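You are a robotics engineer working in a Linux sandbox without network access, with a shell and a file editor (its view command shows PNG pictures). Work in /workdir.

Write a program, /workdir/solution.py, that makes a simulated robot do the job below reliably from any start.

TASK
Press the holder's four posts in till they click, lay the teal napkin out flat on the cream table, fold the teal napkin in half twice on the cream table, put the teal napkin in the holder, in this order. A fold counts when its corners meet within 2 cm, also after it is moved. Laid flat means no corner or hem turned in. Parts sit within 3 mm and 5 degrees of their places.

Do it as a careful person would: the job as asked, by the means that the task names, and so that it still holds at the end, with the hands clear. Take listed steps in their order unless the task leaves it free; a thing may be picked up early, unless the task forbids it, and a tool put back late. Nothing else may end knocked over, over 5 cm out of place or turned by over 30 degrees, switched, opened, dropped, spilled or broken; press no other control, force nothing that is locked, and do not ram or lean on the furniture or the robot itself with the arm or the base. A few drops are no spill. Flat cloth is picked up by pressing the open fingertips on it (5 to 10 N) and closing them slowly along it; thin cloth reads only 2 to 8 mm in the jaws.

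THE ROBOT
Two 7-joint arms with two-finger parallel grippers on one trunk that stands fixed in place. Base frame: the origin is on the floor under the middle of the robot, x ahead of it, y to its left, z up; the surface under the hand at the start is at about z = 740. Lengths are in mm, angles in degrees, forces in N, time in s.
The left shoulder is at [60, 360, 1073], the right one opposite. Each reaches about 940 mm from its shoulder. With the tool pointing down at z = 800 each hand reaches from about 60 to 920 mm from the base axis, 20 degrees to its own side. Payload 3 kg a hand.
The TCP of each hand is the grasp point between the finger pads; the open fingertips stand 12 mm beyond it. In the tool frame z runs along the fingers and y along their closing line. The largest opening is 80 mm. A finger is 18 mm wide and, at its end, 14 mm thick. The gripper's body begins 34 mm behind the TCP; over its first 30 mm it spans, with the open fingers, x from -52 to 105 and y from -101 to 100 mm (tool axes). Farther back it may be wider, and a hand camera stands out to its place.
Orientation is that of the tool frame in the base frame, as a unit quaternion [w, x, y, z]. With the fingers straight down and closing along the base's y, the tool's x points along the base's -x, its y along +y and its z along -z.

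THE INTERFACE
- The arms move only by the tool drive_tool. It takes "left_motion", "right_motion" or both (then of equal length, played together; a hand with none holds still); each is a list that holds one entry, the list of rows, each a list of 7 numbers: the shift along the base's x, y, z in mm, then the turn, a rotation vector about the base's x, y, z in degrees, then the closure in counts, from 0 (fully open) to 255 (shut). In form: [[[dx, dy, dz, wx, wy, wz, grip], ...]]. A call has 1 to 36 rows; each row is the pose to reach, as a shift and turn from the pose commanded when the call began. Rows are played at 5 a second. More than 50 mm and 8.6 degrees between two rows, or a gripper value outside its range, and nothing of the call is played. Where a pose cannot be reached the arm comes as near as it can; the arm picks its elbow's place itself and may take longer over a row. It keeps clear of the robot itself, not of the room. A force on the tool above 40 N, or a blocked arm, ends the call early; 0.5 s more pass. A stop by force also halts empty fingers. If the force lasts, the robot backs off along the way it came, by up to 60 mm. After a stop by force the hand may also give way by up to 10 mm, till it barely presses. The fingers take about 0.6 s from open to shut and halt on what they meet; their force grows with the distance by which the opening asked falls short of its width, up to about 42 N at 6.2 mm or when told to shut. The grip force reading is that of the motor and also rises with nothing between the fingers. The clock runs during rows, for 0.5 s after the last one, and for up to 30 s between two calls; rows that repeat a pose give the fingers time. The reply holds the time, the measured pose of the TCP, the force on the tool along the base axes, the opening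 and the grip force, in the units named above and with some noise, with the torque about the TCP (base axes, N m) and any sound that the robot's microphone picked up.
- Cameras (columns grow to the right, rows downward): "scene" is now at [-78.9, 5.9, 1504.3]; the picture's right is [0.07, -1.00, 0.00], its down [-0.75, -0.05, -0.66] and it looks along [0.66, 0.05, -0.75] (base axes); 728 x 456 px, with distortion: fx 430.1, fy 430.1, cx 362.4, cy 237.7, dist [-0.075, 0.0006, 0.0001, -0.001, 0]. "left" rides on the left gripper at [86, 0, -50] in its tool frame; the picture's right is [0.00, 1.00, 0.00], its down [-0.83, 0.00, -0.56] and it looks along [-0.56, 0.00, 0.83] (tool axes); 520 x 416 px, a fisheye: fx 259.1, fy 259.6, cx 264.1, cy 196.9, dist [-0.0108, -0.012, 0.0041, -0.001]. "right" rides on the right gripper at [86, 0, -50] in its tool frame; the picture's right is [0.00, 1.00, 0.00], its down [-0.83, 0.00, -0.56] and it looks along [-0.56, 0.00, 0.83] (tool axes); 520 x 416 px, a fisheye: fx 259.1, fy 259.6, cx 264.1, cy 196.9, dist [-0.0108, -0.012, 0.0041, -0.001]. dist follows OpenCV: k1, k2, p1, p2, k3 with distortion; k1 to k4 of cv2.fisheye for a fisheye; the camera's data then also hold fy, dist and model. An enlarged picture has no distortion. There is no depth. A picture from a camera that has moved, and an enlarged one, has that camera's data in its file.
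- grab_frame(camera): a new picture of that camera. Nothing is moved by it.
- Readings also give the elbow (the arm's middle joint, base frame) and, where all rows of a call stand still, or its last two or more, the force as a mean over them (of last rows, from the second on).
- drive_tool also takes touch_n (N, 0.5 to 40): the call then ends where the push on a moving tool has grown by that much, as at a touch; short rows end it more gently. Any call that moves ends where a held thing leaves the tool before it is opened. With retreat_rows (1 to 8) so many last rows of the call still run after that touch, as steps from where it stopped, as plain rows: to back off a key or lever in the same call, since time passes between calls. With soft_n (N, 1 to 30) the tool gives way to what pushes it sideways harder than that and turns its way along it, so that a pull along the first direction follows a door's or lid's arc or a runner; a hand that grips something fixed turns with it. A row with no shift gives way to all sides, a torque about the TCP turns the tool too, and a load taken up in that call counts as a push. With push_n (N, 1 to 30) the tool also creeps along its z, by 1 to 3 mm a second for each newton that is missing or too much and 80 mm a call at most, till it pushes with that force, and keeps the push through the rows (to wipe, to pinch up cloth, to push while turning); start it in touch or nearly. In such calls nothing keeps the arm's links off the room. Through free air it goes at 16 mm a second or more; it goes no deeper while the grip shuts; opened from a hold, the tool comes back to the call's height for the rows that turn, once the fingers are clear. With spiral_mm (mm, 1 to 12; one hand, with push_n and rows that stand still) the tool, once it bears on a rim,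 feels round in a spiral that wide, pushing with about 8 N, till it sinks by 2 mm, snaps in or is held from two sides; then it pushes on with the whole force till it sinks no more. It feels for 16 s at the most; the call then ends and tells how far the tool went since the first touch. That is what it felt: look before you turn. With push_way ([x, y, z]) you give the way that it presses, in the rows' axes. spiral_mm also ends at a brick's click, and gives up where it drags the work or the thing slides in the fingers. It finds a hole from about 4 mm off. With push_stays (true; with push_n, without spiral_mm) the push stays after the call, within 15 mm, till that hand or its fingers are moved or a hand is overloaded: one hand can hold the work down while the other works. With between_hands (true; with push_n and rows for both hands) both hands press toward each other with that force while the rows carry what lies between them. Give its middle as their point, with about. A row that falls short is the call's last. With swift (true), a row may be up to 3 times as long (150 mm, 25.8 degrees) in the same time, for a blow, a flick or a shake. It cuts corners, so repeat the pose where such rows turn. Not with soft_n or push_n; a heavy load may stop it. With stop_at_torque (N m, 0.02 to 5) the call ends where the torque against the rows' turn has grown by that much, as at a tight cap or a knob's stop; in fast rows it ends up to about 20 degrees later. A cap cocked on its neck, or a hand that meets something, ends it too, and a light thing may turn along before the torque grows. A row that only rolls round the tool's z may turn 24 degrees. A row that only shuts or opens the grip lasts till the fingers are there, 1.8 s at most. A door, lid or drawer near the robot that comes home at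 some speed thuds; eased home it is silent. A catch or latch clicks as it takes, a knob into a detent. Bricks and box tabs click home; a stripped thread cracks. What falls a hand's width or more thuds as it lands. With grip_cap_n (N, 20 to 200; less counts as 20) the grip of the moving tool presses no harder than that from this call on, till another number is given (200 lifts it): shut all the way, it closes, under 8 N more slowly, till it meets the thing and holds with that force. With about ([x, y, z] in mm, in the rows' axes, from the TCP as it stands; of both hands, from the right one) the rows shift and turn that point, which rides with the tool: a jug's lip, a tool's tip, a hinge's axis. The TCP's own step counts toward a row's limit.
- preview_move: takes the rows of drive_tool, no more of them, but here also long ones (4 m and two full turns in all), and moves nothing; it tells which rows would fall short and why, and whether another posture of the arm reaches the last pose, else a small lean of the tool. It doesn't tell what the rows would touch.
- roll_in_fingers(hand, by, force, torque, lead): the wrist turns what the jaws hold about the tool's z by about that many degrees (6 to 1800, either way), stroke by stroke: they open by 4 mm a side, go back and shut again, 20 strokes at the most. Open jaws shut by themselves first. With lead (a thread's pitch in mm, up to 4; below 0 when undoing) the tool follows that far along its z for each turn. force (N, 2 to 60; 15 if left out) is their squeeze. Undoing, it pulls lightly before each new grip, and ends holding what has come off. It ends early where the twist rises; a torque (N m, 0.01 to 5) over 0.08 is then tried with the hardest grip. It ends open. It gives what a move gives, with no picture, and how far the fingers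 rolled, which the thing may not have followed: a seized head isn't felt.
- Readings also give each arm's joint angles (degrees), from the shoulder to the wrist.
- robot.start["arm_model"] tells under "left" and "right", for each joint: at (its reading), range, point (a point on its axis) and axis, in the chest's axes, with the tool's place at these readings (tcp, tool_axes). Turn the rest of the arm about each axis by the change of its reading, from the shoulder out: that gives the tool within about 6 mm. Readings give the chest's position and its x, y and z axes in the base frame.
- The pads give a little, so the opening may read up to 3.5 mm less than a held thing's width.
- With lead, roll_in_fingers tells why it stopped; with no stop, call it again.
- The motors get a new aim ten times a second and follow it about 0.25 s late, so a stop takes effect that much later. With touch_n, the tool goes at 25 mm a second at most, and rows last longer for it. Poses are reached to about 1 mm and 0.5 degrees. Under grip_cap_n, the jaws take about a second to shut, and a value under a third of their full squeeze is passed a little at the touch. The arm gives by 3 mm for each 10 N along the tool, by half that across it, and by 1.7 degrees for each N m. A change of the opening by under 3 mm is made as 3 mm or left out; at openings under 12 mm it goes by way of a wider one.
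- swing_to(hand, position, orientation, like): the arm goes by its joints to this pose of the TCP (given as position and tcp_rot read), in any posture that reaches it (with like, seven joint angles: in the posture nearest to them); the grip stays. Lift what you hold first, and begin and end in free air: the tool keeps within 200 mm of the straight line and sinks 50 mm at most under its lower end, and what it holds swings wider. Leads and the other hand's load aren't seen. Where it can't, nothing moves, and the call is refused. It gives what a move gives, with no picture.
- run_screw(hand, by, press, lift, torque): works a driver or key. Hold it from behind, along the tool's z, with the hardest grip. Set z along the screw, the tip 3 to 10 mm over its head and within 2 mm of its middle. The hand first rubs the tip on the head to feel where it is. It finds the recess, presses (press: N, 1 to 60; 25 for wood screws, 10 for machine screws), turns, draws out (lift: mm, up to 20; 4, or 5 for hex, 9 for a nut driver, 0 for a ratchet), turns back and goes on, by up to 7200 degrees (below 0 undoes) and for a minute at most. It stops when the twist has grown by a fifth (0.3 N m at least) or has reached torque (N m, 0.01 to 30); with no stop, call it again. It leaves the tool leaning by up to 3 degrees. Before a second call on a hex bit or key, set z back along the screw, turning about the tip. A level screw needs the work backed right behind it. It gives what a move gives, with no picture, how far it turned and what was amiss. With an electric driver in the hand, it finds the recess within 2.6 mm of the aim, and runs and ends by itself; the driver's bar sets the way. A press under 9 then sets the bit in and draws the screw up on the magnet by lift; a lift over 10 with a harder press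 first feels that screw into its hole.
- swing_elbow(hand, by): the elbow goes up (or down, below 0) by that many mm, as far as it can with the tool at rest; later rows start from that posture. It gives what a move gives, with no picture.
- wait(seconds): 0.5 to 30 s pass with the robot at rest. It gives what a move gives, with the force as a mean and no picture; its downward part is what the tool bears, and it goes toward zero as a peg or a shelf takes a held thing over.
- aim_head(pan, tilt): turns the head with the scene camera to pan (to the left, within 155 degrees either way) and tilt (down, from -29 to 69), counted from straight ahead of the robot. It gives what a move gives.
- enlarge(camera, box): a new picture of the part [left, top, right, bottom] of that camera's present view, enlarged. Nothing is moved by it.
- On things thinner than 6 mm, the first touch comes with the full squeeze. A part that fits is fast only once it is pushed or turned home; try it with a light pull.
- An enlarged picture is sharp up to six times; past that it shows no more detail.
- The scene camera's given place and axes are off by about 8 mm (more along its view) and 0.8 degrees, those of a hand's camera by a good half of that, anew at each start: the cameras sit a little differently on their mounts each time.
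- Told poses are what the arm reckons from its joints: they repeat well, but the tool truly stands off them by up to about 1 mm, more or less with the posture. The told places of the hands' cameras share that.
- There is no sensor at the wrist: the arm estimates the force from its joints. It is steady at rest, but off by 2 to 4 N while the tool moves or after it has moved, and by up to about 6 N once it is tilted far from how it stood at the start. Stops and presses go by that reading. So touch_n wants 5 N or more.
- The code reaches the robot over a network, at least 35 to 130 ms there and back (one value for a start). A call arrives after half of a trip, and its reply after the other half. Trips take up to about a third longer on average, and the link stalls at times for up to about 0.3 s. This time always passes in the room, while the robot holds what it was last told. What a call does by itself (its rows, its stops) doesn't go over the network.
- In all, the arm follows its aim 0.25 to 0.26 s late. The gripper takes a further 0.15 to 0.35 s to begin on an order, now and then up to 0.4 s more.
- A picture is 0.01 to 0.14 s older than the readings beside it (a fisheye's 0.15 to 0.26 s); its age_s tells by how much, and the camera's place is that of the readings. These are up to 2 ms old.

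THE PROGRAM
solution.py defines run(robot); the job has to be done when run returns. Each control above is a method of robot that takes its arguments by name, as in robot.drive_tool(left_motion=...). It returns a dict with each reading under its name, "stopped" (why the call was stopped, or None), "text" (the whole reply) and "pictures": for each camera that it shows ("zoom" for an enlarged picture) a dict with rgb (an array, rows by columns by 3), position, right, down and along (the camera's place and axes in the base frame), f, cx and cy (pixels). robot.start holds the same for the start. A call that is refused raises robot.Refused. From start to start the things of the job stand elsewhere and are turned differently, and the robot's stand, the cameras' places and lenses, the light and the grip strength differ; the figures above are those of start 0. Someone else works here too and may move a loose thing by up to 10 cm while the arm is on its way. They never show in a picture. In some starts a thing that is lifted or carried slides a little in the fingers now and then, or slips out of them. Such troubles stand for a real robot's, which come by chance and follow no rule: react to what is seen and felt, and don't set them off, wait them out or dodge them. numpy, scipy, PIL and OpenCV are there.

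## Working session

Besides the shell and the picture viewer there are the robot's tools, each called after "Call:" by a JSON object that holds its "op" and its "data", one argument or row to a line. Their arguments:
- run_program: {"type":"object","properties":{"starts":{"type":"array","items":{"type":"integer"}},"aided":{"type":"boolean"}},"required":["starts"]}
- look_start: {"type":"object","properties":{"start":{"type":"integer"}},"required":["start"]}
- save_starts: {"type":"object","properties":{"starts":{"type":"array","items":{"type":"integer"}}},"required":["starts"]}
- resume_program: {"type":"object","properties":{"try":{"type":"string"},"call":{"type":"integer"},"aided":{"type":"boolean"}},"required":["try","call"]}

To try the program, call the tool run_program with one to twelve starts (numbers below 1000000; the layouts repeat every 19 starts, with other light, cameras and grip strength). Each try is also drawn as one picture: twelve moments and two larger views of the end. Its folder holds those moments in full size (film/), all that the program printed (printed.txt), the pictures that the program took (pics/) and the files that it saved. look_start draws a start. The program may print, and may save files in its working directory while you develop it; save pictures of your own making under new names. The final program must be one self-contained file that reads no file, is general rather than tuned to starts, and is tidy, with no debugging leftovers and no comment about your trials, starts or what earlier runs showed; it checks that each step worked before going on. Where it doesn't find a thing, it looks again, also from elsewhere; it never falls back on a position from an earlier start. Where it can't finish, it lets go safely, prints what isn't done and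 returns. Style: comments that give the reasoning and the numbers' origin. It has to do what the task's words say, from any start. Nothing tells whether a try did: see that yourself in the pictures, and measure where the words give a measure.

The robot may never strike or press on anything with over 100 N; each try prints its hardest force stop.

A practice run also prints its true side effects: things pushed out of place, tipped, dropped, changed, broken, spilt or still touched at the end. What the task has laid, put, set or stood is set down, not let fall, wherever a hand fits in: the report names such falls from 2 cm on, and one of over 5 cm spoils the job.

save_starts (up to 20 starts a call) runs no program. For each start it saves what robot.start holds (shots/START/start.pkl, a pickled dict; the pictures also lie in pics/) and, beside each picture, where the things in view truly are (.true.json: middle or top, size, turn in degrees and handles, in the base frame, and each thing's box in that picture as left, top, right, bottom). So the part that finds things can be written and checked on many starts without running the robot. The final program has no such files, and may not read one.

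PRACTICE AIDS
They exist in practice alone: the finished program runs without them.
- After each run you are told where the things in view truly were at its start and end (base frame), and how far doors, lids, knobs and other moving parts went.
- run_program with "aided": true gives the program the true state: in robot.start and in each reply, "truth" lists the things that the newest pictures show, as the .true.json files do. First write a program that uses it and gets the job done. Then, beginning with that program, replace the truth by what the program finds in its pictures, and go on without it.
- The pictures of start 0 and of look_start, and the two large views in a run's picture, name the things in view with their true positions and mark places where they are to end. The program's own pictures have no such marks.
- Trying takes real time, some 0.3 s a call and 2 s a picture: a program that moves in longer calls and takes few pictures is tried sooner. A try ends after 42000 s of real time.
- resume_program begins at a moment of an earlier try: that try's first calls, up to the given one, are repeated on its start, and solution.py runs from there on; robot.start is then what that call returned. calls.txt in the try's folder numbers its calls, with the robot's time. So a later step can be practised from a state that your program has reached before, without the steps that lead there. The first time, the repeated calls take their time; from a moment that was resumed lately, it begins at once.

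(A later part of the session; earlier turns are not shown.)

```bash
cd /workdir; cat src/c_room.py
```

```text
# ---- The work place ----

PARK = {"left": Pose([430.0, 380.0, 1250.0]), "right": Pose([430.0, -330.0, 1250.0])}  # out of the head's view
PARK_JOINTS = (0, -33, 0, 124, 0, 89, 0)
HEAD_AIMS = ((8, 44), (20, 52), (-8, 52), (8, 36))     # the first takes in the whole table
TRAVEL_Z = 890.0    # a carried post's foot then clears the other posts and the crumpled napkin (about 830)
POST_JAWS = 32.0    # leaves 9 mm a side round a post
HOLDER_GRIP_Z = 792.0   # the TCP at a seated post: the hand's body is then 13 mm over the others
# The hand's body with its camera, and the wrist above it (tool axes), from the robot's description.
HAND_BODY = np.array([[x, y, z] for x, y in ((-40, -101), (-40, 101), (40, 101), (110, 25), (110, -25), (40, -101))
                      for z in (-34, -100)] + [[-55, 0, -200], [55, 0, -200], [0, 55, -200], [0, -55, -200]], float)


class Room:
    """What is known of the table and the rigid things on it, and safe ways round them."""

    def __init__(self, robot):
        self.rig = Rig(robot)
        self.cream = {}
        self.table = self.holder = self.block = None
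        self.seated = set()     # the holder's holes that have their posts
        self.home = None        # where the holder stood before it was slid anywhere

    # -- moving --

    def wall_gap(self, pose):
        """How far the hand stays inside the table's left, far and right edges, where walls and counter stand."""
        body = pose.p + HAND_BODY @ pose.rot.T
        u = heading(self.table[2])
        own = (body[:, :2] - self.table[:2]) @ np.array([u, left_of(u)]).T
        return min(TABLE_SIZE[0] / 2 - own[:, 0].max(), TABLE_SIZE[1] / 2 - np.abs(own[:, 1]).max())

    def pose_at(self, hand, p, prefer=None, turns=range(-180, 181, 5), tilts=(0,), spare=0.0):
        """A pose at p that reach and walls allow, turned and tilted as little as may be; or None."""
        prefer = bearing(hand, p) if prefer is None else prefer
        for tilt in tilts:
            poses = [tilted(p, prefer + turn, tilt) for turn in turns]
            poses = [pose for pose in poses if reaches(hand, pose, spare) and self.wall_gap(pose) > -10]
            if poses:
                return min(poses, key=lambda pose: abs(pose.yaw - prefer) - 4 * min(self.wall_gap(pose), 10))
        return None

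    def travel(self, hand, goal, height=TRAVEL_Z, **options):
        """Up, across and down to a pose. False if the hand was stopped or fell short."""
        start = self.rig.pose(hand)
        way = [goal]
        if goal.p[2] < height:
            way.insert(0, goal.at_height(height))
        if start.p[2] < height - 3:
            way.insert(0, start.at_height(height))
        if dist(start.p[:2], goal.p[:2]) < 25 and abs(start.yaw - goal.yaw) < 10:
            way = [goal]
        reply = self.rig.follow({hand: way}, **options)
        self.mind_elbow(hand)
        return not reply["stopped"] and dist(self.rig.pose(hand).p, goal.p) < 8

    def mind_elbow(self, hand):
        """Untwists the left arm when its elbow, some 70 mm thick, strays toward the wall."""
        if hand == "left" and self.rig.now["left_elbow"][1] > self.table[1] + TABLE_SIZE[1] / 2 - 115:
            pose, joints = self.rig.pose(hand), list(self.rig.now["left_joint angles"])
            joints[0], joints[2] = -bearing(hand, pose.p), 0.0
            self.rig.swing(hand, pose, joints)

    def park(self, hands=HANDS):
        """Takes the hands out of the head's view; by the joints, which also resets the elbows."""
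        away = {h: self.rig.pose(h) for h in hands if dist(self.rig.pose(h).p, PARK[h].p) > 10}
        # Such a swing may sink by 50 mm.
        low = {h: pose.at_height(TRAVEL_Z + 55) for h, pose in away.items() if pose.p[2] < TRAVEL_Z + 50}
        if low:
            self.rig.go(low)
        for hand in away:
            self.rig.swing(hand, PARK[hand], PARK_JOINTS)

    def settle(self, hand, goal):
        """Takes out the millimetre or two by which a long move ends off its goal."""
        for _ in range(3):
            if dist(self.rig.pose(hand).p, goal.p) > 0.5:
                self.rig.go({hand: goal}, rest=1)

    # -- looking --

    def look_from(self, aim):
        """The head's view with that pan and tilt."""
        if dist(self.rig.now["head pan, tilt"], aim) > 1:
            self.rig.note(self.rig.robot.aim_head(pan=aim[0], tilt=aim[1]))
        return self.look("scene")

    def look_closely(self, outline):
        """An enlarged view from the head of that outline on the table."""
        return self.rig.enlarge(self.look("scene"), [at(p, TABLE_Z) for p in outline])

    def look(self, camera):
        view = self.rig.look(camera)
        if camera not in self.cream:
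            # Before the table is found: the part ahead of the robot that any table it works at covers.
            area = (placed(rectangle(450, 750), (675, 75, 0)) if self.table is None
                    else placed(rectangle(*TABLE_SIZE), self.table))
            self.cream[camera] = cream_of(view, area)
        return view

    def find_things(self):
        """Table, holder and block from the head's camera, turning the head if one is missing."""
        for aim in HEAD_AIMS:
            view, cream = self.look_from(aim), self.cream["scene"]
            table = find_table(view, cream)
            holder = None if table is None else find_holder(view, cream, table)
            block = None if holder is None else find_block(view, cream, table, holder)
            if block is not None:
                self.table, self.holder, self.block = table, holder, block
                return view
        raise Trouble("the table, the holder or the posts' block was not found")

    def survey(self):
        """Finds the things, and the cameras' mount errors from the holder's holes seen from several sides."""
        self.park()
        scene = self.find_things()
        sightings = []

        def sight(camera, view):
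            holder = find_holder(view, self.cream[camera], self.table)
            if holder is not None:
                holder[2] = self.holder[2] + wrap(holder[2] - self.holder[2], 90)
                if dist(holder[:2], self.holder[:2]) < 60:
                    sightings.extend((camera, view.picture, k, view.project(at(place, HOLDER_Z)))
                                     for k, place in holes_in(view, holder).items())

        sight("scene", self.rig.enlarge(scene, [at(p, HOLDER_Z) for p in placed(rectangle(400, 400), self.holder)]))
        for hand in HANDS:
            away = heading(bearing(hand, self.holder))
            short = max(0.0, dist(self.holder[:2], SHOULDER[hand][:2]) - 720)
            spot = self.holder[:2] - away * short
            spot[1] = max(spot[1], self.table[1] - TABLE_SIZE[1] / 2 + 150)
            for turn, z in ((40, 950), (-35, 1000), (-115, 1000)):
                self.travel(hand, Pose(at(spot, z), angle_of(away) + turn * SIDE[hand], away * min(short / 8, 15)), rest=1)
                sight(hand, self.look(hand))
            self.park([hand])
        if min(sum(s[0] == camera for s in sightings) for camera in self.rig.mount) < 3:
            return False
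        mounts, holder = fit_mounts(sightings, self.holder)
        self.rig.mount.update(mounts)
        self.find_things()
        if dist(holder[:2], self.holder[:2]) < 8:
            self.holder = holder
        return True

    def refind_holder(self):
        """The holder's pose anew from the head, with its holes keeping their numbers."""
        self.park()
        for aim, loaded in itertools.product(HEAD_AIMS, (False, True)):
            holder = find_holder(self.look_from(aim), self.cream["scene"], self.table, loaded)
            if holder is not None:
                self.holder = np.r_[holder[:2], self.holder[2] + wrap(holder[2] - self.holder[2], 90)]
                return
        raise Trouble("the holder is no longer to be seen")

    def refind_block(self):
        """The block's pose anew from the head, unless the closer look before still agrees with that."""
        self.park()
        block = find_block(self.look_from(HEAD_AIMS[0]), self.cream["scene"], self.table, self.holder)
        if block is not None and dist(block[:2], self.block[:2]) > 18:
            self.block = np.r_[block[:2], self.block[2] + wrap(block[2] - self.block[2], 180)]

    def grip_post(self, hand, pose, foot_z):
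        """Shuts the jaws on the upright post near that pose, after a last look; False if it isn't there."""
        self.travel(hand, pose.at_height(foot_z + POST_LENGTH + 47), opening=POST_JAWS, rest=1)
        place, score = find_upright_post(self.look(hand), self.cream[hand], pose.p, foot_z, 16.0)
        if score < POST_SEEN:
            return False
        pose = Pose(at(place, pose.p[2]), pose.yaw, pose.lean)
        above = pose.at_height(foot_z + POST_LENGTH + TIP + 6)
        self.rig.go({hand: above})
        self.settle(hand, above)
        self.rig.go({hand: pose}, touch_n=8)
        if self.rig.pose(hand).p[2] < above.p[2] - 15:     # past the post's top, so it is between the fingers
            self.settle(hand, pose)
            self.rig.set_jaws([hand], 0.0, rows=2)
        log("  grip", hand, pose, "w", self.rig.width(hand), "t", self.rig.now["time_s"])  # DEV
        if not self.holds_post(hand):
            self.let_go_post(hand)
        return self.holds_post(hand)

    def holds_post(self, hand):
        return abs(self.rig.width(hand) - 2 * POST_RADIUS) < 3.0

    def let_go_post(self, hand):
        self.rig.set_jaws([hand], POST_JAWS, rows=3)
        self.rig.go({hand: self.rig.pose(hand).at_height(TRAVEL_Z)}, speed=150)

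    def slide_holder(self, goal, near=10.0, square=5.0):
        """Slides the holder by a seated post to within `near` mm and `square` degrees of a pose."""
        for _ in range(6):
            self.refind_holder()
            self.home = self.holder if self.home is None else self.home
            log("  slide: holder", self.holder, "goal", goal, devtruth(self.rig, "napkin holder"), "t", self.rig.now["time_s"])  # DEV
            if dist(self.holder[:2], goal[:2]) < near and abs(self.holder[2] - goal[2]) < square:
                return True
            move = next(filter(None, (self.holder_move(hand, self.holder + part * (goal - self.holder))
                                      for part in (1.0, 0.5) for hand in HANDS[::-1])), None)
            if move is None:
                return False
            hand, start, end = move
            if self.grip_post(hand, start, POST_FOOT_Z):
                self.rig.go({hand: end}, speed=60)
                log("    slid", start, end, self.rig.force(hand), self.rig.now[hand + "_ft_torque"])  # DEV
                self.let_go_post(hand)
        return False

    def holder_move(self, hand, goal):
        """(hand, pose at a post, pose at that post's goal), or None.

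        A round post turns in the jaws under about 0.25 N m, so the one is taken about which the
        table's friction has the least moment: in line with the shift, or off it to suit the turn.
        """
        shift, turn = goal[:2] - self.holder[:2], goal[2] - self.holder[2]
        spin = 103.0 ** 2 * math.radians(turn)      # friction acts 103 mm from such a square's middle on average

        def moment(k):
            arms = [placed(HOLES[k], pose) - pose[:2] for pose in (self.holder, goal)]
            return max(abs(spin - left_of(arm) @ shift) for arm in arms)

        for k in sorted(self.seated, key=moment):
            here, there = (at(placed(HOLES[k], pose), HOLDER_GRIP_Z) for pose in (self.holder, goal))
            for swing in sorted(range(-100, 101, 10), key=abs):
                yaw = bearing(hand, here) + swing - turn / 2
                ends = Pose(here, yaw), Pose(there, yaw + turn)
                if all(reaches(hand, pose, 5.0) and self.wall_gap(pose) > 5 for pose in ends):
                    return (hand, *ends)
        return None

    def sight_block(self):
        """The block's exact pose from close by; if it has been moved, the head finds it again."""
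        for _ in range(3):
            spot = at(self.block, 915.0)
            spot[1] = min(spot[1], self.table[1] + TABLE_SIZE[1] / 2 - 115)
            spot[:2] = within_reach("left", spot, 750.0)
            along = wrap(self.block[2], 180)
            pose = self.pose_at("left", spot, along, tilts=(0, -15))
            if pose is not None and self.travel("left", pose, rest=1):
                view, cream = self.look("left"), self.cream["left"]
                rough = find_block(view, cream, self.table, self.holder)
                if rough is not None:
                    rough[2] = self.block[2] + wrap(rough[2] - self.block[2], 180)
                    exact = refine_block(view, cream, rough)
                    near = dist(rough[:2], self.block[:2]) < 40
                    self.block = rough if exact is None else exact
                    if exact is not None and near:
                        return
                    continue
            self.refind_block()
        raise Trouble("the posts' block could not be made out")

    def teal_on_table(self, view, camera, chart):
        """The chart's cells where this view shows the napkin."""
        teal = view.sample(chart.grid(TABLE_Z + 1), tints(view, self.cream[camera]))[..., 0] < -0.15
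        return teal & seen(view, chart.grid(TABLE_Z)) & chart.mask(placed(rectangle(*TABLE_SIZE), self.table))

    def level_at(self, p):
        """The height of what lies under a place: the holder's top or the table's."""
        outline = placed(rectangle(HOLDER_SIDE, HOLDER_SIDE), self.holder).astype(np.float32)
        return HOLDER_Z if cv2.pointPolygonTest(outline, (float(p[0]), float(p[1])), False) > 0 else TABLE_Z

    def free_table(self, chart):
        """The chart's cells of the table that the holder and the block leave free."""
        return (chart.mask(placed(rectangle(*TABLE_SIZE), self.table))
                & ~chart.mask(placed(rectangle(HOLDER_SIDE, HOLDER_SIDE), self.holder))
                & ~chart.mask(placed(rectangle(*BLOCK_SIZE), self.block)))


def within_reach(hand, p, radius):
    """The level place nearest to p that lies within that radius of the hand's shoulder."""
    out = np.asarray(p[:2]) - SHOULDER[hand][:2]
    return SHOULDER[hand][:2] + unit(out) * min(np.linalg.norm(out), radius)
```

```bash
cd /workdir; cat src/d_posts.py
```

```text
# ---- Step 1: the posts ----

POST_HOLD = 41.0    # the TCP above a held post's foot: the post's top stays 6 mm under the palm
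STRAIGHT_DOWN = [0.0, 0.0, -1.0]
SIGHT = 45.0        # with a held post's foot so high over a hole, the camera sees the hole past it
PECK = 4.0          # aiming so far under a rim presses on it with 13 N, as the arm gives 3 mm for 10 N
ENTERED = 3.2       # a foot that sinks so far is past the bevel of 2 mm; the catch is 10 mm down
# A hole takes a foot within 1 mm. Places to try, along and across the hand; a post can only swivel along it.
PECKS = ((-1.5, 0), (1.5, 0), (0, 1.3), (0, -1.3), (-3, 0), (3, 0))
LOOSE_SEEN = 0.5    # where no post is known to be: true ones score from 0.6, edges of other things under 0.5


class Posts:
    """Takes the posts from their block and presses them into the holder."""

    def __init__(self, room):
        self.room, self.rig = room, room.rig
        self.in_block = [0, 1, 2, 3] * 2    # seats that may hold a post, each to be tried twice
        self.loose = False                  # whether a post is out of the block and in no hand
        self.stood = None                   # where that post was stood, if it was
        self.clicks = 0                     # the clicks heard before the present post
        self.offset = None                  # the TCP from a hole as seen, with the held post in it (hand's axes)

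    def pose_over(self, hand, place, z, tilt=0.0, spare=0.0):
        """The pose that has a held post's foot at that place and height, or None."""
        return self.room.pose_at(hand, at(place, z + POST_HOLD), tilts=(tilt,), spare=spare)

    def lift(self, hand):
        self.rig.go({hand: self.rig.pose(hand).moved(22 * UP)}, speed=50)
        self.rig.go({hand: self.rig.pose(hand).at_height(TRAVEL_Z)})

    def crosswise(self, hand, pose):
        """That pose turned a quarter round the vertical, or None if the hand has no room for it."""
        return self.room.pose_at(hand, pose.p, pose.yaw, (90, -90), (pose.tilt,))

    def regrip_crosswise(self, hand, pose):
        """Lets go of the standing post and shuts on it from a quarter turn away, which centres it both ways."""
        pose = self.crosswise(hand, pose) or pose
        self.rig.set_jaws([hand], POST_JAWS, rows=3)
        self.rig.go({hand: pose}, speed=60, rest=1)
        self.room.settle(hand, pose)
        self.rig.set_jaws([hand], 0.0, rows=3)

    def sight_hole(self, hand, pose):
        """Where the hand's camera puts the hole under that pose, or None."""
        self.room.travel(hand, pose.at_height(HOLDER_Z + POST_HOLD + SIGHT), rest=2)
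        return find_hole(self.room.look(hand), pose.p[:2], 14.0)

    def take_from_block(self):
        """Takes the farthest post with the left hand, which may tilt for those close to its shoulder."""
        if not self.in_block:
            raise Trouble("a post is missing")
        self.room.sight_block()
        places = placed(SEATS, self.room.block)
        seat = max(self.in_block, key=lambda k: dist(places[k], SHOULDER["left"][:2]))
        # Within 55 degrees of crosswise, the fingers pass between the neighbours.
        pose = self.room.pose_at("left", at(places[seat], POST_FOOT_Z + POST_HOLD), wrap(self.room.block[2], 180),
                                 range(-55, 56, 5), (0, -10, -20, -30))
        if pose is None:
            raise Trouble("a post in the block is out of reach")
        self.in_block.remove(seat)
        if not self.room.grip_post("left", pose, POST_FOOT_Z):
            return None
        self.in_block = [k for k in self.in_block if k != seat]
        # The seat is a hole at the holder's height, and this is where the hand stands with the post in it.
        # Measuring that takes out both the camera's error and the post's place in the jaws.
        pose = self.rig.pose("left")
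        self.rig.go({"left": pose.moved(22 * UP)}, speed=50)
        hole = self.sight_hole("left", pose)
        self.offset = None if hole is None else placed(pose.p[:2] - hole, (0, 0, -pose.yaw))
        log("  seat offset", self.offset)  # DEV
        return "left"

    def take_upright(self, place, foot_z, hole):
        """Takes a post that stands free, if it can with a hand that reaches the hole."""
        for hand in sorted(HANDS, key=lambda h: not self.reached_by(h, hole)):
            pose = self.room.pose_at(hand, at(place, foot_z + POST_HOLD + 1), tilts=(0, 15, -20))
            if pose is not None:
                self.room.park([OTHER[hand]])
                if not self.room.grip_post(hand, pose, foot_z):
                    return None
                if foot_z == self.room.level_at(place):
                    self.regrip_crosswise(hand, self.rig.pose(hand))
                self.lift(hand)
                return hand
        return None

    def take_lying(self, post, level):
        """One hand takes a lying post by its foot and offers the ball to the other, which is returned."""
        # The ball must point away from the camera, where the hand's body is short.
        grip = at(placed([12.0 - POST_LENGTH / 2, 0.0], post), level + TIP + 1.5)
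        options = []
        for hand in HANDS:
            middle = bearing(hand, grip) + np.mean(ROLL_RANGE[hand])
            yaw = middle + wrap(post[2] - middle)
            pose = self.room.pose_at(hand, grip, yaw, range(-30, 31, 5), (0, 12, -15, -28))
            if pose is not None:
                options.append((abs(pose.yaw - yaw) + abs(pose.tilt), hand, pose))
        if not options:
            return None
        _, giver, pose = min(options, key=lambda option: option[0])
        taker = OTHER[giver]
        self.room.park([taker])
        pose = pose.moved(9 * abs(math.sin(math.radians(pose.tilt))) * UP)     # a tilted finger's corner dips
        self.room.travel(giver, pose.at_height(TRAVEL_Z), opening=POST_JAWS)
        self.rig.go({giver: pose.at_height(HOLDER_Z + 85)}, speed=100)     # the hand's body is over any post
        self.room.settle(giver, pose.at_height(HOLDER_Z + 85))
        self.rig.go({giver: pose}, touch_n=8)
        if self.rig.pose(giver).p[2] < pose.p[2] + 4:
            self.rig.set_jaws([giver], 0.0, rows=3)
        log("  lying grip", giver, pose, self.rig.pose(giver), self.rig.width(giver))  # DEV
        if not self.room.holds_post(giver):
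            self.room.let_go_post(giver)
            return None
        self.lift(giver)
        # Each hand leans by 45 degrees, and their jaws cross, so that the second pair sets the post straight.
        toward = np.array([0.0, -SIDE[giver]])
        offer = tilted(at((self.room.table[0] - 100, 0.0), 930.0), angle_of(toward), pose.tilt + 45)
        if not self.room.travel(giver, Pose(offer.p, offer.yaw, pose.tilt * toward)):
            return giver
        self.rig.go({giver: offer}, rest=1)
        self.room.settle(giver, offer)
        along, under = unit(at(toward, 1)), unit(at(toward, -1))
        take = Pose(offer.p + (pose.p[2] - level - POST_RADIUS) * under + (POST_HOLD + 5 - 12) * along, 0.0, -45 * toward)
        self.rig.go({taker: take.moved(90 * along)}, opening=POST_JAWS)
        self.room.settle(taker, take.moved(90 * along))
        self.rig.go({taker: take}, speed=60, rest=1)
        self.room.settle(taker, take)
        self.rig.set_jaws([taker], 0.0, rows=3)
        log("  handover", offer, take, self.rig.pose(taker), self.rig.width(giver), self.rig.width(taker), self.rig.force(taker))  # DEV
        holder = taker if self.room.holds_post(taker) else giver
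        self.rig.set_jaws([OTHER[holder]], POST_JAWS)
        self.rig.go({giver: offer.moved(-70 * along), taker: take.moved(70 * along)})
        self.rig.go({h: Pose(self.rig.pose(h).p + [0, 80 * SIDE[h], 0], self.rig.pose(h).yaw) for h in HANDS})
        self.room.park([OTHER[holder]])
        return holder

    def views_of_table(self):
        """The head's view, and then the hands' views behind what hides things from it."""
        table = self.room.table
        self.room.park()
        yield "scene", self.room.look_closely(placed(rectangle(*TABLE_SIZE), table))
        for hand in HANDS:
            for spot in ((120, 300), (120, 60), (-150, 250)):
                self.room.park([OTHER[hand]])
                place = within_reach(hand, placed(spot * np.array([1, SIDE[hand]]), table), 720.0)
                pose = self.room.pose_at(hand, at(place, 1000.0), tilts=(0, -20))
                if pose is not None and self.room.travel(hand, pose, rest=1):
                    yield hand, self.room.look(hand)

    def examine(self, view, bar):
        """A close look at a patch of beech: (score, lying or not, pose or place, height of what bears it), or None."""
        room = self.room
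        # Seen from its side, a lying post shows which end is the ball, and an upright one shows as such.
        hand = min(HANDS, key=lambda h: abs(dist(bar[:2], SHOULDER[h][:2]) - 550))
        side = bearing(hand, bar) + wrap(bar[2] + 90 - bearing(hand, bar), 180)
        pose = room.pose_at(hand, at(within_reach(hand, bar, 760.0), HOLDER_Z + 120), side, tilts=(0, -20))
        room.park([OTHER[hand]])
        if pose is None or not room.travel(hand, pose, rest=1):
            return None
        close, cream, holes, fits = room.look(hand), room.cream[hand], placed(HOLES, room.holder), []
        for level in (TABLE_Z, HOLDER_Z):
            middle = view.on_level(view.project(at(bar, TABLE_Z + 12)), level + POST_RADIUS)[0]
            post, score = find_lying_post(close, cream, np.r_[middle, bar[2]], level)
            if room.level_at(post) == level:
                fits.append((score, True, post, level))
            for z in (level,) if level == TABLE_Z else (level, level - 10):     # on the holder or in a hole
                place, score = find_upright_post(close, cream, middle + 25 * unit(view.eye[:2] - middle), z, 24.0)
                nearest = min(range(4), key=lambda k: dist(place, holes[k]))
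                if dist(place, holes[nearest]) < 25 and nearest in room.seated:
                    continue
                if room.level_at(place) == level and (dist(place, holes[nearest]) < 5) == (z < level):
                    fits.append((score, False, place, z))
        log("  examine", bar, fits, devtruth(self.rig, "beech post"))  # DEV
        return max(fits, key=lambda fit: fit[0], default=None)

    def take_loose(self, hole):
        """Takes the post that was stood for the other hand, or seeks one that has fallen or been moved."""
        stood, self.stood, self.offset = self.stood, None, None
        if stood is not None:
            return self.take_upright(stood, TABLE_Z, hole)
        room = self.room
        self.rig.wait(6)    # a fallen post rolls on for some seconds
        room.refind_holder()
        room.refind_block()
        stake = [at(p, z) for p in rectangle(16, 16) for z in (HOLDER_Z, POST_FOOT_Z + POST_LENGTH + 2)]
        known = [stake + at(placed(HOLES[k], room.holder), 0) for k in room.seated]
        known += [stake + at(placed(SEATS[k], room.block), 0) for k in set(self.in_block)]
        known += [np.array([at(p, z) for p in placed(rectangle(*BLOCK_SIZE), room.block) for z in (TABLE_Z, BLOCK_Z)])]
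        for camera, view in self.views_of_table():
            for _ in range(2):
                bar = find_beech_bar(view, room.cream[camera], room.table, known)
                if bar is None:
                    break
                score, lying, post, level = self.examine(view, bar) or (0, None, None, None)
                if score > LOOSE_SEEN:
                    return self.take_lying(post, level) if lying else self.take_upright(post, level, hole)
                known.append(np.array([at(p, TABLE_Z + 12) for p in placed(rectangle(60, 12), bar)]))
        # It is not on the table, so it may have dropped back into its seat.
        self.loose, self.in_block = False, self.in_block + [k for k in range(4) if k not in self.in_block]
        return None

    def relay_spot(self):
        """Open table that both hands reach, where a post can stand while the hands change."""
        chart = Chart(self.room.table, np.array([360.0, 510.0]), 5.0)
        teal = self.room.teal_on_table(self.room.look("scene"), "scene", chart)
        space = ndimage.distance_transform_edt(self.room.free_table(chart) & ~teal) * chart.step
        places = chart.grid(0)[..., :2]
        for hand in HANDS:
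            radius = np.linalg.norm(places - SHOULDER[hand][:2], axis=-1)
            space[(radius > 740) | (radius < 350)] = 0
        score = np.minimum(space, 80) - 0.02 * np.linalg.norm(places - self.room.holder[:2], axis=-1)
        return places[np.unravel_index(score.argmax(), score.shape)]

    def push_down(self, hand, force):
        """Pushes straight down with shut jaws till the hand sinks no more, and returns the TCP's height."""
        for _ in range(5):
            self.rig.set_jaws([hand], 0.0, rest=4, push_n=force, push_way=STRAIGHT_DOWN)
            log("  push", force, self.rig.pose(hand), self.rig.force(hand), "t", self.rig.now["time_s"])  # DEV
            if self.rig.force(hand)[2] > 0.8 * force:
                break
        return self.rig.pose(hand).p[2]

    def peck(self, hand, pose):
        """Sets the held post down at that pose, lets it sink if it will, and returns the TCP's height.

        Rubbing it along, or pressing for long, would swivel it in the jaws.
        """
        over = pose.moved(3 * UP)
        self.rig.follow({hand: [self.rig.pose(hand).at_height(over.p[2] + PECK), over]}, speed=40, rest=1)
        self.room.settle(hand, over)
        aim = over.p[2]
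        for step in (3 + PECK, 2.5, 2.5):
            self.rig.go({hand: self.rig.pose(hand).moved(-step * UP)}, speed=15)
            aim -= step
            if self.rig.pose(hand).p[2] - aim > 0.8 * PECK:
                break
        log("  peck", pose, self.rig.pose(hand).p, self.rig.force(hand), "t", self.rig.now["time_s"])  # DEV
        return self.rig.pose(hand).p[2]

    def bear(self, hand, pose):
        """Lowers the held post onto what it should just touch at that pose, and returns the TCP's height.

        It feels its way from 30 mm up, since the post may have slid down in the fingers.
        """
        self.rig.go({hand: pose.moved(30 * UP)}, rest=1)
        for _ in range(3):
            if not self.rig.go({hand: pose.moved(5 * UP)}, touch_n=7)["stopped"]:
                break
            level = self.rig.pose(hand).p[2]
            if self.peck(hand, pose.at_height(level)) > level - ENTERED:    # else the touch was a false one
                return self.rig.pose(hand).p[2]
        return self.peck(hand, pose)

    def stand(self, hand):
        """Stands the held post on open table and leaves it."""
        spot = self.relay_spot()
        pose = self.pose_over(hand, spot, TABLE_Z, self.rig.pose(hand).tilt) or self.pose_over(hand, spot, TABLE_Z)
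        self.room.travel(hand, pose.moved(30 * UP))
        if self.room.holds_post(hand):
            self.bear(hand, pose)
            self.stood = spot
        self.room.let_go_post(hand)

    def aim(self, hand, pose):
        """The pose that has the held post's foot at the mouth of the hole near that pose, or None."""
        for _ in range(2):      # the second look is from straight above it, as at the block
            hole = self.sight_hole(hand, pose)
            if hole is None:
                return None
            pose = Pose(at(hole, pose.p[2]), pose.yaw, pose.lean)
        offset, turned = self.offset, self.crosswise(hand, pose)
        if offset is None:
            # The camera's error turns with the hand, so a second look from a quarter turn away shows it.
            other = turned and self.sight_hole(hand, turned)
            swing = np.array([placed(np.eye(2), (0, 0, p.yaw)).T for p in (pose, turned or pose)])
            offset = np.zeros(2) if other is None else np.linalg.solve(swing[0] - swing[1], other - hole)
        log("  aim", hand, hole, offset, self.offset is None, [t for t in devtruth(self.rig, "beech post") if t[0][2] > 800], self.rig.pose(hand))  # DEV
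        return Pose(at(placed(offset, (*hole, pose.yaw)), pose.p[2]), pose.yaw, pose.lean)

    def set_in(self, hand, pose):
        """Feels for the hole round that pose; True once the foot has gone in."""
        rim = self.bear(hand, pose)
        if rim < pose.p[2] - ENTERED:
            return True
        for spot in PECKS:
            if self.clicked() or not self.room.holds_post(hand):
                break
            if self.peck(hand, Pose(at(placed(spot, (*pose.p[:2], pose.yaw)), rim), pose.yaw, pose.lean)) < rim - ENTERED:
                return True
        return False

    def clicked(self):
        """Whether a catch has been heard to take since the last post was seated."""
        return self.rig.clicks > self.clicks

    def press_home(self, hand):
        """Presses the post that has entered a hole till it clicks."""
        for _ in range(3):
            if self.clicked() or not self.room.holds_post(hand):
                return
            self.push_down(hand, 12)    # down to the catch
            grip = self.rig.pose(hand)
            if self.clicked():
                return
            # The hard push goes on the ball: in a grip the post would jam, as the arm gives sideways.
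            home = Pose(at(grip.p, POST_FOOT_Z + POST_LENGTH + TIP), grip.yaw)
            self.rig.set_jaws([hand], POST_JAWS, rows=3)
            self.rig.follow({hand: [grip.at_height(home.p[2] + 16), home.moved(16 * UP)]}, speed=100)
            self.rig.set_jaws([hand], 0.0)
            self.rig.go({hand: home.moved(-3 * UP)}, touch_n=7)
            if self.rig.pose(hand).p[2] > home.p[2] - 2:    # else there is no post under the fingers
                self.push_down(hand, 30)
            self.rig.go({hand: home.moved(16 * UP)}, speed=100)
            if not self.clicked():      # it is wedged aslant
                self.rig.set_jaws([hand], POST_JAWS)
                self.rig.go({hand: grip}, touch_n=8)
                self.regrip_crosswise(hand, self.rig.pose(hand))

    def insert(self, hand, hole):
        """Presses the held post into that hole; True once it has clicked."""
        self.clicks = self.rig.clicks
        for _ in range(2):
            pose = self.pose_over(hand, placed(HOLES[hole], self.room.holder), HOLDER_Z, self.rig.pose(hand).tilt)
            if pose is None or not self.room.holds_post(hand):
                return False
            pose = self.aim(hand, pose)
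            if pose is None:
                self.room.refind_holder()
                continue
            if self.room.holds_post(hand) and self.set_in(hand, pose):
                self.press_home(hand)
            if self.clicked():
                self.room.let_go_post(hand)
                self.room.seated.add(hole)
            else:
                self.lift(hand)
            break
        return self.clicked()

    def reached_by(self, hand, hole, tilt=0.0):
        place = placed(HOLES[hole], self.room.holder)
        return all(self.pose_over(hand, place, HOLDER_Z + lift, t, spare=5.0) for lift in (0, 60) for t in (0.0, tilt))

    def next_hole(self):
        """An empty hole within reach; if there is none, the holder is drawn nearer."""
        for _ in range(3):
            empty = sorted(set(range(4)) - self.room.seated,
                           key=lambda k: -dist(placed(HOLES[k], self.room.holder), SHOULDER["left"][:2]))
            for hand in HANDS:
                for hole in empty:
                    if self.reached_by(hand, hole):
                        return hole
            # 620 mm from the shoulder, every hole lies within the 765 that a hand reaches upright.
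            self.room.slide_holder(np.r_[within_reach("right", self.room.holder, 620.0), self.room.holder[2]], 20, 20)
        raise Trouble("a hole of the holder is out of reach")

    def run(self):
        for _ in range(20):     # a post takes one round, two if it changes hands, more if it slips
            hole = self.next_hole()
            hand = self.take_loose(hole) if self.loose else self.take_from_block()
            if hand is None:
                continue
            self.loose = not (self.reached_by(hand, hole, self.rig.pose(hand).tilt) and self.insert(hand, hole))
            if len(self.room.seated) == 4:
                return
            if self.loose and self.room.holds_post(hand):
                self.stand(hand)
            if not self.loose and hand == "right":
                self.room.park([hand])
        raise Trouble("a post would not go in")
```

```bash
cd /workdir; cat src/e_shape.py src/f_cloth.py
```

```text
# ---- Making out the napkin ----

NAPKIN = 372.0      # its side; pale lines part it into four by four cells
CELL = 84.0         # the teal of a cell
LINE = 9.0          # the pale line on two sides of each cell; so two hems have a pale border and two have none


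class Tip:
    """A point of the outline: its place, the way out from it, its opening angle, and how far round it lies."""

    def __init__(self, place, out, opening, along):
        self.place, self.out, self.opening, self.along = place, out, opening, along
        self.true = False   # whether it is one of the napkin's own corners
    def __repr__(self): return f"{'C' if self.true else 't'}{self.place.astype(int)}"  # DEV


def teal_in(view, cream, grid):
    """Which points of a grid the view shows as teal: over about half of the napkin's own tint."""
    tint = view.sample(grid, tints(view, cream))[..., 0] * seen(view, grid)
    return tint < (min(-0.15, 0.45 * np.median(tint[tint < -0.15])) if np.any(tint < -0.15) else -0.15)


class Outline:
    """The napkin as one view shows it, taken to lie at one height."""

    def __init__(self, view, cream, table, level=TABLE_Z + 2):
        chart = self.chart = Chart(table, np.array([360.0, 510.0]), 1.5)
        self.view, self.cream, self.level = view, cream, level
        self.teal = teal_in(view, cream, chart.grid(level)) & chart.mask(placed(rectangle(*TABLE_SIZE), table))
        # Closing by 14 mm bridges the pale lines.
        size = 2 * round(7 / chart.step) + 1
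        whole = cv2.morphologyEx(self.teal.astype(np.uint8), cv2.MORPH_CLOSE,
                                 cv2.getStructuringElement(cv2.MORPH_ELLIPSE, (size, size)))
        contours = cv2.findContours(whole, cv2.RETR_EXTERNAL, cv2.CHAIN_APPROX_NONE)[0]
        contour = max(contours, key=cv2.contourArea, default=np.zeros((1, 1, 2), np.int32))
        self.area = cv2.contourArea(contour) * chart.step ** 2
        self.found = self.area > CELL ** 2
        if self.found:
            points = ndimage.gaussian_filter1d(chart.places(contour[:, 0]), 1.0, axis=0, mode="wrap")
            way = np.r_[0, np.cumsum(np.linalg.norm(np.roll(points, -1, 0) - points, axis=1))]
            marks = np.arange(0, way[-1], 2.0)
            self.points = np.transpose([np.interp(marks, way[:-1], column, period=way[-1]) for column in points.T])
            self.mask, self.girth = chart.mask(self.points), way[-1]
            self.middle = chart.places(np.argwhere(self.mask).mean(0)[::-1])
            self.tips = self.find_tips()
            self.mark_corners()
            middle, sides, angle = cv2.minAreaRect(self.points.astype(np.float32))
            self.box = np.array([*middle, wrap(angle + 90 * (sides[0] < sides[1]), 180)])    # along its length
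            self.length, self.width = max(sides), min(sides)
            self.fill = self.area / np.prod(sides)

    def find_tips(self):
        """The outline's points, judged over 40 mm to each side."""
        back, ahead = np.roll(self.points, 20, 0) - self.points, np.roll(self.points, -20, 0) - self.points
        back, ahead = (v / np.linalg.norm(v, axis=1, keepdims=True) for v in (back, ahead))
        turn = np.degrees(np.arctan2(ahead[:, 0] * back[:, 1] - ahead[:, 1] * back[:, 0], np.sum(ahead * back, 1)))
        opening = (turn * np.sign(cv2.contourArea(self.points.astype(np.float32), True))) % 360
        sharp = (opening == ndimage.minimum_filter1d(opening, 25, mode="wrap")) & (opening < 150)
        return [Tip(self.points[i], unit(-back[i] - ahead[i]), opening[i], 2.0 * i) for i in np.flatnonzero(sharp)]

    def mark_corners(self):
        """A true corner is the tip of a whole cell; a fold cuts its cells short."""
        labels, count = ndimage.label(ndimage.binary_erosion(self.teal & self.mask))
        for label in range(1, count + 1):
            cell = self.chart.places(np.argwhere(labels == label)[:, ::-1]).astype(np.float32)
            if not 0.55 < len(cell) * (self.chart.step / CELL) ** 2 < 1.25:
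                continue
            box = cv2.minAreaRect(cell)
            fill = len(cell) * self.chart.step ** 2 / np.prod(box[1])
            if fill < 0.72 or min(box[1]) < 0.7 * CELL or max(box[1]) > 1.2 * CELL:
                continue
            for tip in self.tips:
                for vertex in cv2.boxPoints(box):
                    out = unit(vertex - box[0])
                    if dist(vertex, tip.place) < 17 and tip.opening < 120 and out @ tip.out > 0.9:
                        tip.true, tip.out = True, out

    def side(self, angle):
        """The way out from the box's side that faces nearest to that angle, and how far out that side lies."""
        turn = 90 * round((angle - self.box[2]) / 90)
        return heading(self.box[2] + turn), (self.width if turn % 180 else self.length) / 2

    def bordered_way(self, along):
        """Of a direction and its opposite, the one whose hem has the pale border: darker and bluer than the table."""
        image = tints(self.view, self.cream, 0.5)
        own = (self.points - self.box[:2]) @ np.array([along, left_of(along)]).T

        def paleness(sign):
            hem = self.points[(sign * own[:, 0] > np.max(sign * own[:, 0]) - 25)
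                              & (np.abs(own[:, 1]) < np.abs(own[:, 1]).max() - 30)]
            lines = hem[:, None] + sign * np.array([3, 5, 7, 15, 18, 21])[:, None] * along
            t = self.view.sample(np.dstack([lines, np.full(lines.shape[:2], self.level)]), image)
            return np.median(np.sum((t[:, :3] - t[:, 3:])[..., [0, 2]], axis=(1, 2)))

        log("  border", round(paleness(1) / 3, 2), round(paleness(-1) / 3, 2))  # DEV
        return min((1, -1), key=paleness) * along

    def shift_to(self, view, cream, place):
        """How far a closer view puts the cloth round that place from here, and how well the two then agree."""
        patch, wide = Chart(place, 90.0, 1.5), Chart(place, 111.0, 1.5)
        grid = patch.grid(self.level)
        close = (teal_in(view, cream, grid) - 0.5) * seen(view, grid)
        cells = self.chart.cells(wide.grid(0)).astype(np.float32)
        own = cv2.remap(self.teal.astype(np.float32), cells[..., 0], cells[..., 1], cv2.INTER_LINEAR) - 0.5
        _, best, _, cell = cv2.minMaxLoc(cv2.matchTemplate(own, close.astype(np.float32), cv2.TM_CCORR))
        return patch.origin - wide.places(cell), best / max(np.sum(close ** 2), 1.0)


def tint_across(view, cream, place, across):
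    """The red/green tint on a line of 60 mm through a place on the cloth: (steps along it, tints)."""
    steps = np.arange(-30.0, 30.1, 0.5)
    grid = place + steps[:, None] * across + np.arange(-8.0, 8.1, 2.0)[:, None, None] * left_of(across)
    grid = np.dstack([grid, np.full(grid.shape[:2], TABLE_Z + 4)])
    return steps, np.median(view.sample(grid, tints(view, cream))[..., 0], axis=0)


def find_line(view, cream, place, across):
    """The middle of the pale line that runs by a place, square to `across`; or None."""
    steps, tint = tint_across(view, cream, place, across)
    teal, peak = np.median(tint), ndimage.uniform_filter1d(tint, 12).argmax()
    pale = ndimage.label(tint > (teal + tint[peak]) / 2)[0]
    line = steps[pale == pale[peak]]
    log("  line", round(teal, 2), round(tint[peak], 2), line.min(), line.max())  # DEV
    if tint[peak] - teal < 0.12 or not 0.4 * LINE < np.ptp(line) < 1.8 * LINE:
        return None
    return place + line.mean() * across


def find_edge(view, cream, place, out):
    """Where the teal ends near a place, going that way out; or None."""
    steps, tint = tint_across(view, cream, place, out)
    teal = steps[tint < min(-0.15, 0.45 * tint.min())]
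    return place + teal.max() * out if len(teal) and teal.max() < steps[-1] else None
# ---- Handling cloth ----

PINCH_JAWS = 44.0           # narrower jaws raise no ridge in a cloth this stiff
PINCH_PUSH = 7.0            # the task gives 5 to 10 N
HOLDING = 0.9               # one layer reads about 1.8 in the jaws, empty ones up to 0.7
TOUCH_Z = TABLE_Z + TIP     # the TCP with the fingertips on the table
FINGER = (18.0, 14.0)       # a fingertip's width and thickness


class Pinch:
    """Where open jaws come down on the cloth, and the angle across which they close, give or take `slack`.

    The hand shifts by `sweep` as they close; at half the jaws' width one finger stands still and the other rakes.
    With no push, they close just over the cloth, round something that stands up from it.
    """

    def __init__(self, place, angle, jaws=PINCH_JAWS, sweep=(0.0, 0.0), slack=0, push=PINCH_PUSH):
        self.place, self.angle, self.jaws, self.slack, self.push = np.array(place), angle, jaws, slack, push
        self.sweep = np.array(sweep)


class Hold:
    """The hands that hold the cloth, moving as one body; its angle is square to the line between them."""

    def __init__(self, poses):
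        places = [pose.p[:2] for pose in poses.values()]
        self.middle, self.gap = np.mean(places, 0), dist(places[0], places[-1])
        self.angle = wrap(angle_of(places[0] - places[-1]) - 90) if len(poses) == 2 else 0.0
        self.yaws = {hand: pose.yaw - self.angle for hand, pose in poses.items()}

    def poses(self, middle, z, angle):
        """The hands' poses there, leaning along that angle as little as their reach allows; or None."""
        ahead = heading(angle)
        for lean in (0, 8, -8, 16, -16, 24, -24, 32, 40, 48, 56):
            poses = {hand: Pose(at(middle + SIDE[hand] * self.gap / 2 * left_of(ahead), z), yaw + angle, lean * ahead)
                     for hand, yaw in self.yaws.items()}
            if all(reaches(hand, pose) for hand, pose in poses.items()):
                return poses
        return None

    def lift_way(self, middle, z, angle):
        """Up by 200 mm at the most, and on in an even turn to that place."""
        low = min(z, TOUCH_Z + 200)
        return [self.poses(self.middle + t * (middle - self.middle), low + t * (z - low),
                           self.angle + t * (angle - self.angle)) for t in np.linspace(0, 1, 5)]


def dip(tilt):
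    """How far under the TCP a tilted finger's lowest edge lies."""
    return TIP * math.cos(math.radians(tilt)) + FINGER[0] / 2 * math.sin(math.radians(abs(tilt)))


class Hands:
    """Pinches, carries and lets go of the napkin."""

    def __init__(self, room):
        self.room, self.rig = room, room.rig
        self.pinches = {}

    # -- planning --

    def footprint(self, pose, below=np.inf):
        """The outline from above of the hand's body, or of its part below that height."""
        body = pose.p + HAND_BODY @ pose.rot.T
        return cv2.convexHull(np.vstack([body[body[:, 2] < below], pose.p])[:, :2].astype(np.float32))

    def clear(self, hand, pose, jaws=PINCH_JAWS):
        """Whether a hand may stand there: within reach, and off the walls, the block, the holder and its posts."""
        if not reaches(hand, pose) or self.room.wall_gap(pose) < 0:
            return False
        fingers = placed(rectangle(FINGER[0] + 8, jaws + 2 * FINGER[1] + 8), (*pose.p[:2], pose.yaw)).astype(np.float32)
        if pose.p[2] < HOLDER_Z + TIP - 1 and any(
                cv2.intersectConvexConvex(fingers, placed(rectangle(*size), where).astype(np.float32))[0] > 0
                for size, where in ((BLOCK_SIZE, self.room.block), ((HOLDER_SIDE,) * 2, self.room.holder))):
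            return False
        top = POST_FOOT_Z + POST_LENGTH
        return pose.p[2] > top + TIP + 5 or all(
            cv2.pointPolygonTest(outline, tuple(map(float, post)), True) < -POST_RADIUS - 6
            for post in placed(HOLES, self.room.holder)
            for outline in (fingers, self.footprint(pose, top + 2)))

    def apart(self, poses):
        """Whether the hands keep 15 mm between them."""
        outlines = [self.footprint(pose) for pose in poses]
        return all(cv2.pointPolygonTest(one, tuple(map(float, p)), True) < -15
                   for one, other in itertools.permutations(outlines, 2)
                   for t in (0, 0.25, 0.5, 0.75) for p in (other + t * (np.roll(other, 1, 0) - other))[:, 0])

    def stances(self, hand, pinch):
        """(cost, pose) of the best ways in which a hand can make that pinch."""
        out = []
        for turn in range(-pinch.slack, pinch.slack + 1, 30):
            for half in range(-2, 3):
                yaw = wrap(pinch.angle, 180) + turn + 180 * half
                poses = (tilted(at(pinch.place, self.room.level_at(pinch.place) + dip(tilt)), yaw, tilt)
                         for tilt in (0, 12, -15, 25, -28))
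                pose = next((pose for pose in poses if self.clear(hand, pose, pinch.jaws)), None)
                if pose is not None:
                    out.append((0.3 * abs(turn) + abs(pose.tilt) + 0.1 * abs(yaw - bearing(hand, pinch.place)), pose))
        return sorted(out, key=lambda option: option[0])[:7]

    def plan(self, pinches, route):
        """The best poses for {hand: pinch} from which `route` finds the hold a clear way; or None."""
        options = itertools.product(*(self.stances(hand, pinch) for hand, pinch in pinches.items()))
        previews = 0
        for option in sorted(options, key=lambda option: sum(cost for cost, _ in option)):
            poses = {hand: pose for hand, (_, pose) in zip(pinches, option)}
            way = self.apart(poses.values()) and route(Hold(poses))
            if way and all(way) and all(self.clear(hand, pose) for stop in way for hand, pose in stop.items()):
                above = [{hand: self.rig.pose(hand).blend(pose.at_height(TRAVEL_Z + 30), t) for hand, pose in poses.items()}
                         for t in (0.5, 1)]
                if self.rig.can_follow(above + [poses] + way):
                    return poses
                previews += 1
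                if previews == 3:
                    break
        return None

    # -- moving --

    def holds(self, hand):
        return self.rig.width(hand) > HOLDING

    def poses(self, hands=None):
        return {hand: self.rig.pose(hand) for hand in hands or self.pinches}

    def shift(self, by, hands=None, **options):
        return self.rig.go({hand: pose.moved(by) for hand, pose in self.poses(hands).items()}, **options)

    def hover(self, pinches, poses):
        """Takes the open hands to over their poses; False if they didn't get there."""
        self.pinches = pinches
        jaws = max(pinch.jaws for pinch in pinches.values())
        self.rig.follow({h: [pose.at_height(TRAVEL_Z + 30), pose.at_height(TRAVEL_Z)] for h, pose in poses.items()},
                        speed=225, opening=jaws, rest=1)
        for hand in poses:
            self.room.mind_elbow(hand)
        return all(dist(self.rig.pose(h).p, pose.at_height(TRAVEL_Z).p) < 8 for h, pose in poses.items())

    def press(self, force, hands):
        """Lets the hands creep down till they push with that force."""
        for _ in range(5):
            self.rig.play({h: [(None, self.rig.opening[h])] * 5 for h in hands}, push_n=force, push_way=STRAIGHT_DOWN)
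            if min(self.rig.force(hand)[2] for hand in hands) > 0.7 * force:
                break

    def work_jaws(self, opening, shifts, rows, **options):
        """Takes the jaws evenly to an opening while each hand of {hand: shift} shifts level."""
        steps = np.r_[np.linspace(0, 1, rows + 1)[1:], 1, 1]
        self.rig.play({h: [(pose.moved(at(t * shifts[h], 0)), (1 - t) * self.rig.opening[h] + t * opening) for t in steps]
                       for h, pose in self.poses(shifts).items()}, **options)

    def pinch(self, poses, jaws=None):
        """From above, presses the fingers on the cloth, closes them and lifts a little; True if all hold."""
        push = max(pinch.push for pinch in self.pinches.values())
        self.rig.go({h: pose.moved(30 * UP) for h, pose in poses.items()}, speed=150, opening=jaws)
        self.rig.go({h: pose.moved((10 if push else HOVER(self.room)) * UP) for h, pose in poses.items()}, speed=40)
        if push:
            self.press(push, poses)
        off = [(self.rig.pose(h).p - poses[h].p) for h in poses]; f = [self.rig.force(h)[2] for h in poses]  # DEV
        self.work_jaws(0.0, {h: self.pinches[h].sweep for h in poses}, 8,
                       **(dict(push_n=push, push_way=STRAIGHT_DOWN) if push else {}))
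        self.shift(15 * UP, poses, speed=60)
        log("  pinch", *poses.values(), "off", *off, "F", np.array(f), "w", [self.rig.width(h) for h in poses], "t", self.rig.now["time_s"])  # DEV
        return all(map(self.holds, poses))

    def carry(self, way, speed, rest=1):
        """Takes the hands through a list of {hand: pose}; True if they get to its end and still hold.

        A call ends early where a hand loses its hold or an elbow has to dodge, so it goes on from there.
        """
        way = list(filter(None, way))
        for _ in range(4):
            way = [self.poses()] + way
            reply = self.rig.follow({h: [poses[h] for poses in way[1:]] for h in self.pinches}, speed, rest=rest)
            now = self.poses()
            if all(dist(now[h].p, way[-1][h].p) < 8 for h in now):
                return all(map(self.holds, now))
            log("  short", now, [l for l in reply["text"].splitlines() if "out of reach" in l])  # DEV
            if "blocked" in str(reply["stopped"]) or max(np.linalg.norm(self.rig.force(hand)) for hand in now) > 25:
                break
            detours = [sum(dist(a[h].p, now[h].p) + dist(now[h].p, b[h].p) - dist(a[h].p, b[h].p) for h in now)
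                       for a, b in zip(way, way[1:])]
            way = way[int(np.argmin(detours)) + 1:]
        return False

    def draw_taut(self, most, ease):
        """Parts the hands slowly till the cloth pulls, and eases off, or till they are `most` apart."""
        hold = Hold(self.poses())

        def part(by, **options):
            way = at(left_of(heading(hold.angle)) * by / 2, 0)
            return self.rig.go({h: pose.moved(SIDE[h] * way) for h, pose in self.poses().items()}, **options)

        if len(self.pinches) == 2 and hold.gap < most and part(most - hold.gap, speed=14, touch_n=6)["stopped"]:
            f = [self.rig.force(h)[1] for h in HANDS]  # DEV
            part(-ease, speed=40)
            log("  taut", round(hold.gap), round(Hold(self.poses()).gap), np.array(f), np.array([self.rig.force(h)[1] for h in HANDS]))  # DEV

    def let_go(self, shifts=None):
        """Opens the jaws and rises; if the hands were held up on their way, they first set the cloth down."""
        low = {h: pose.at_height(self.room.level_at(pose.p) + TIP + 14) for h, pose in self.poses().items()}
        low = {h: pose if self.clear(h, pose) else pose.at_height(TRAVEL_Z - 55) for h, pose in low.items()}
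        if any(self.holds(h) and self.rig.pose(h).p[2] > pose.p[2] + 25 for h, pose in low.items()):
            self.rig.go(low, speed=90)
        self.work_jaws(max(pinch.jaws for pinch in self.pinches.values()),
                       shifts or {h: -pinch.sweep for h, pinch in self.pinches.items()}, 6)
        self.shift(40 * UP, speed=80)
        self.rig.go({h: pose.at_height(max(pose.p[2], TRAVEL_Z + 55)) for h, pose in self.poses().items()})
```

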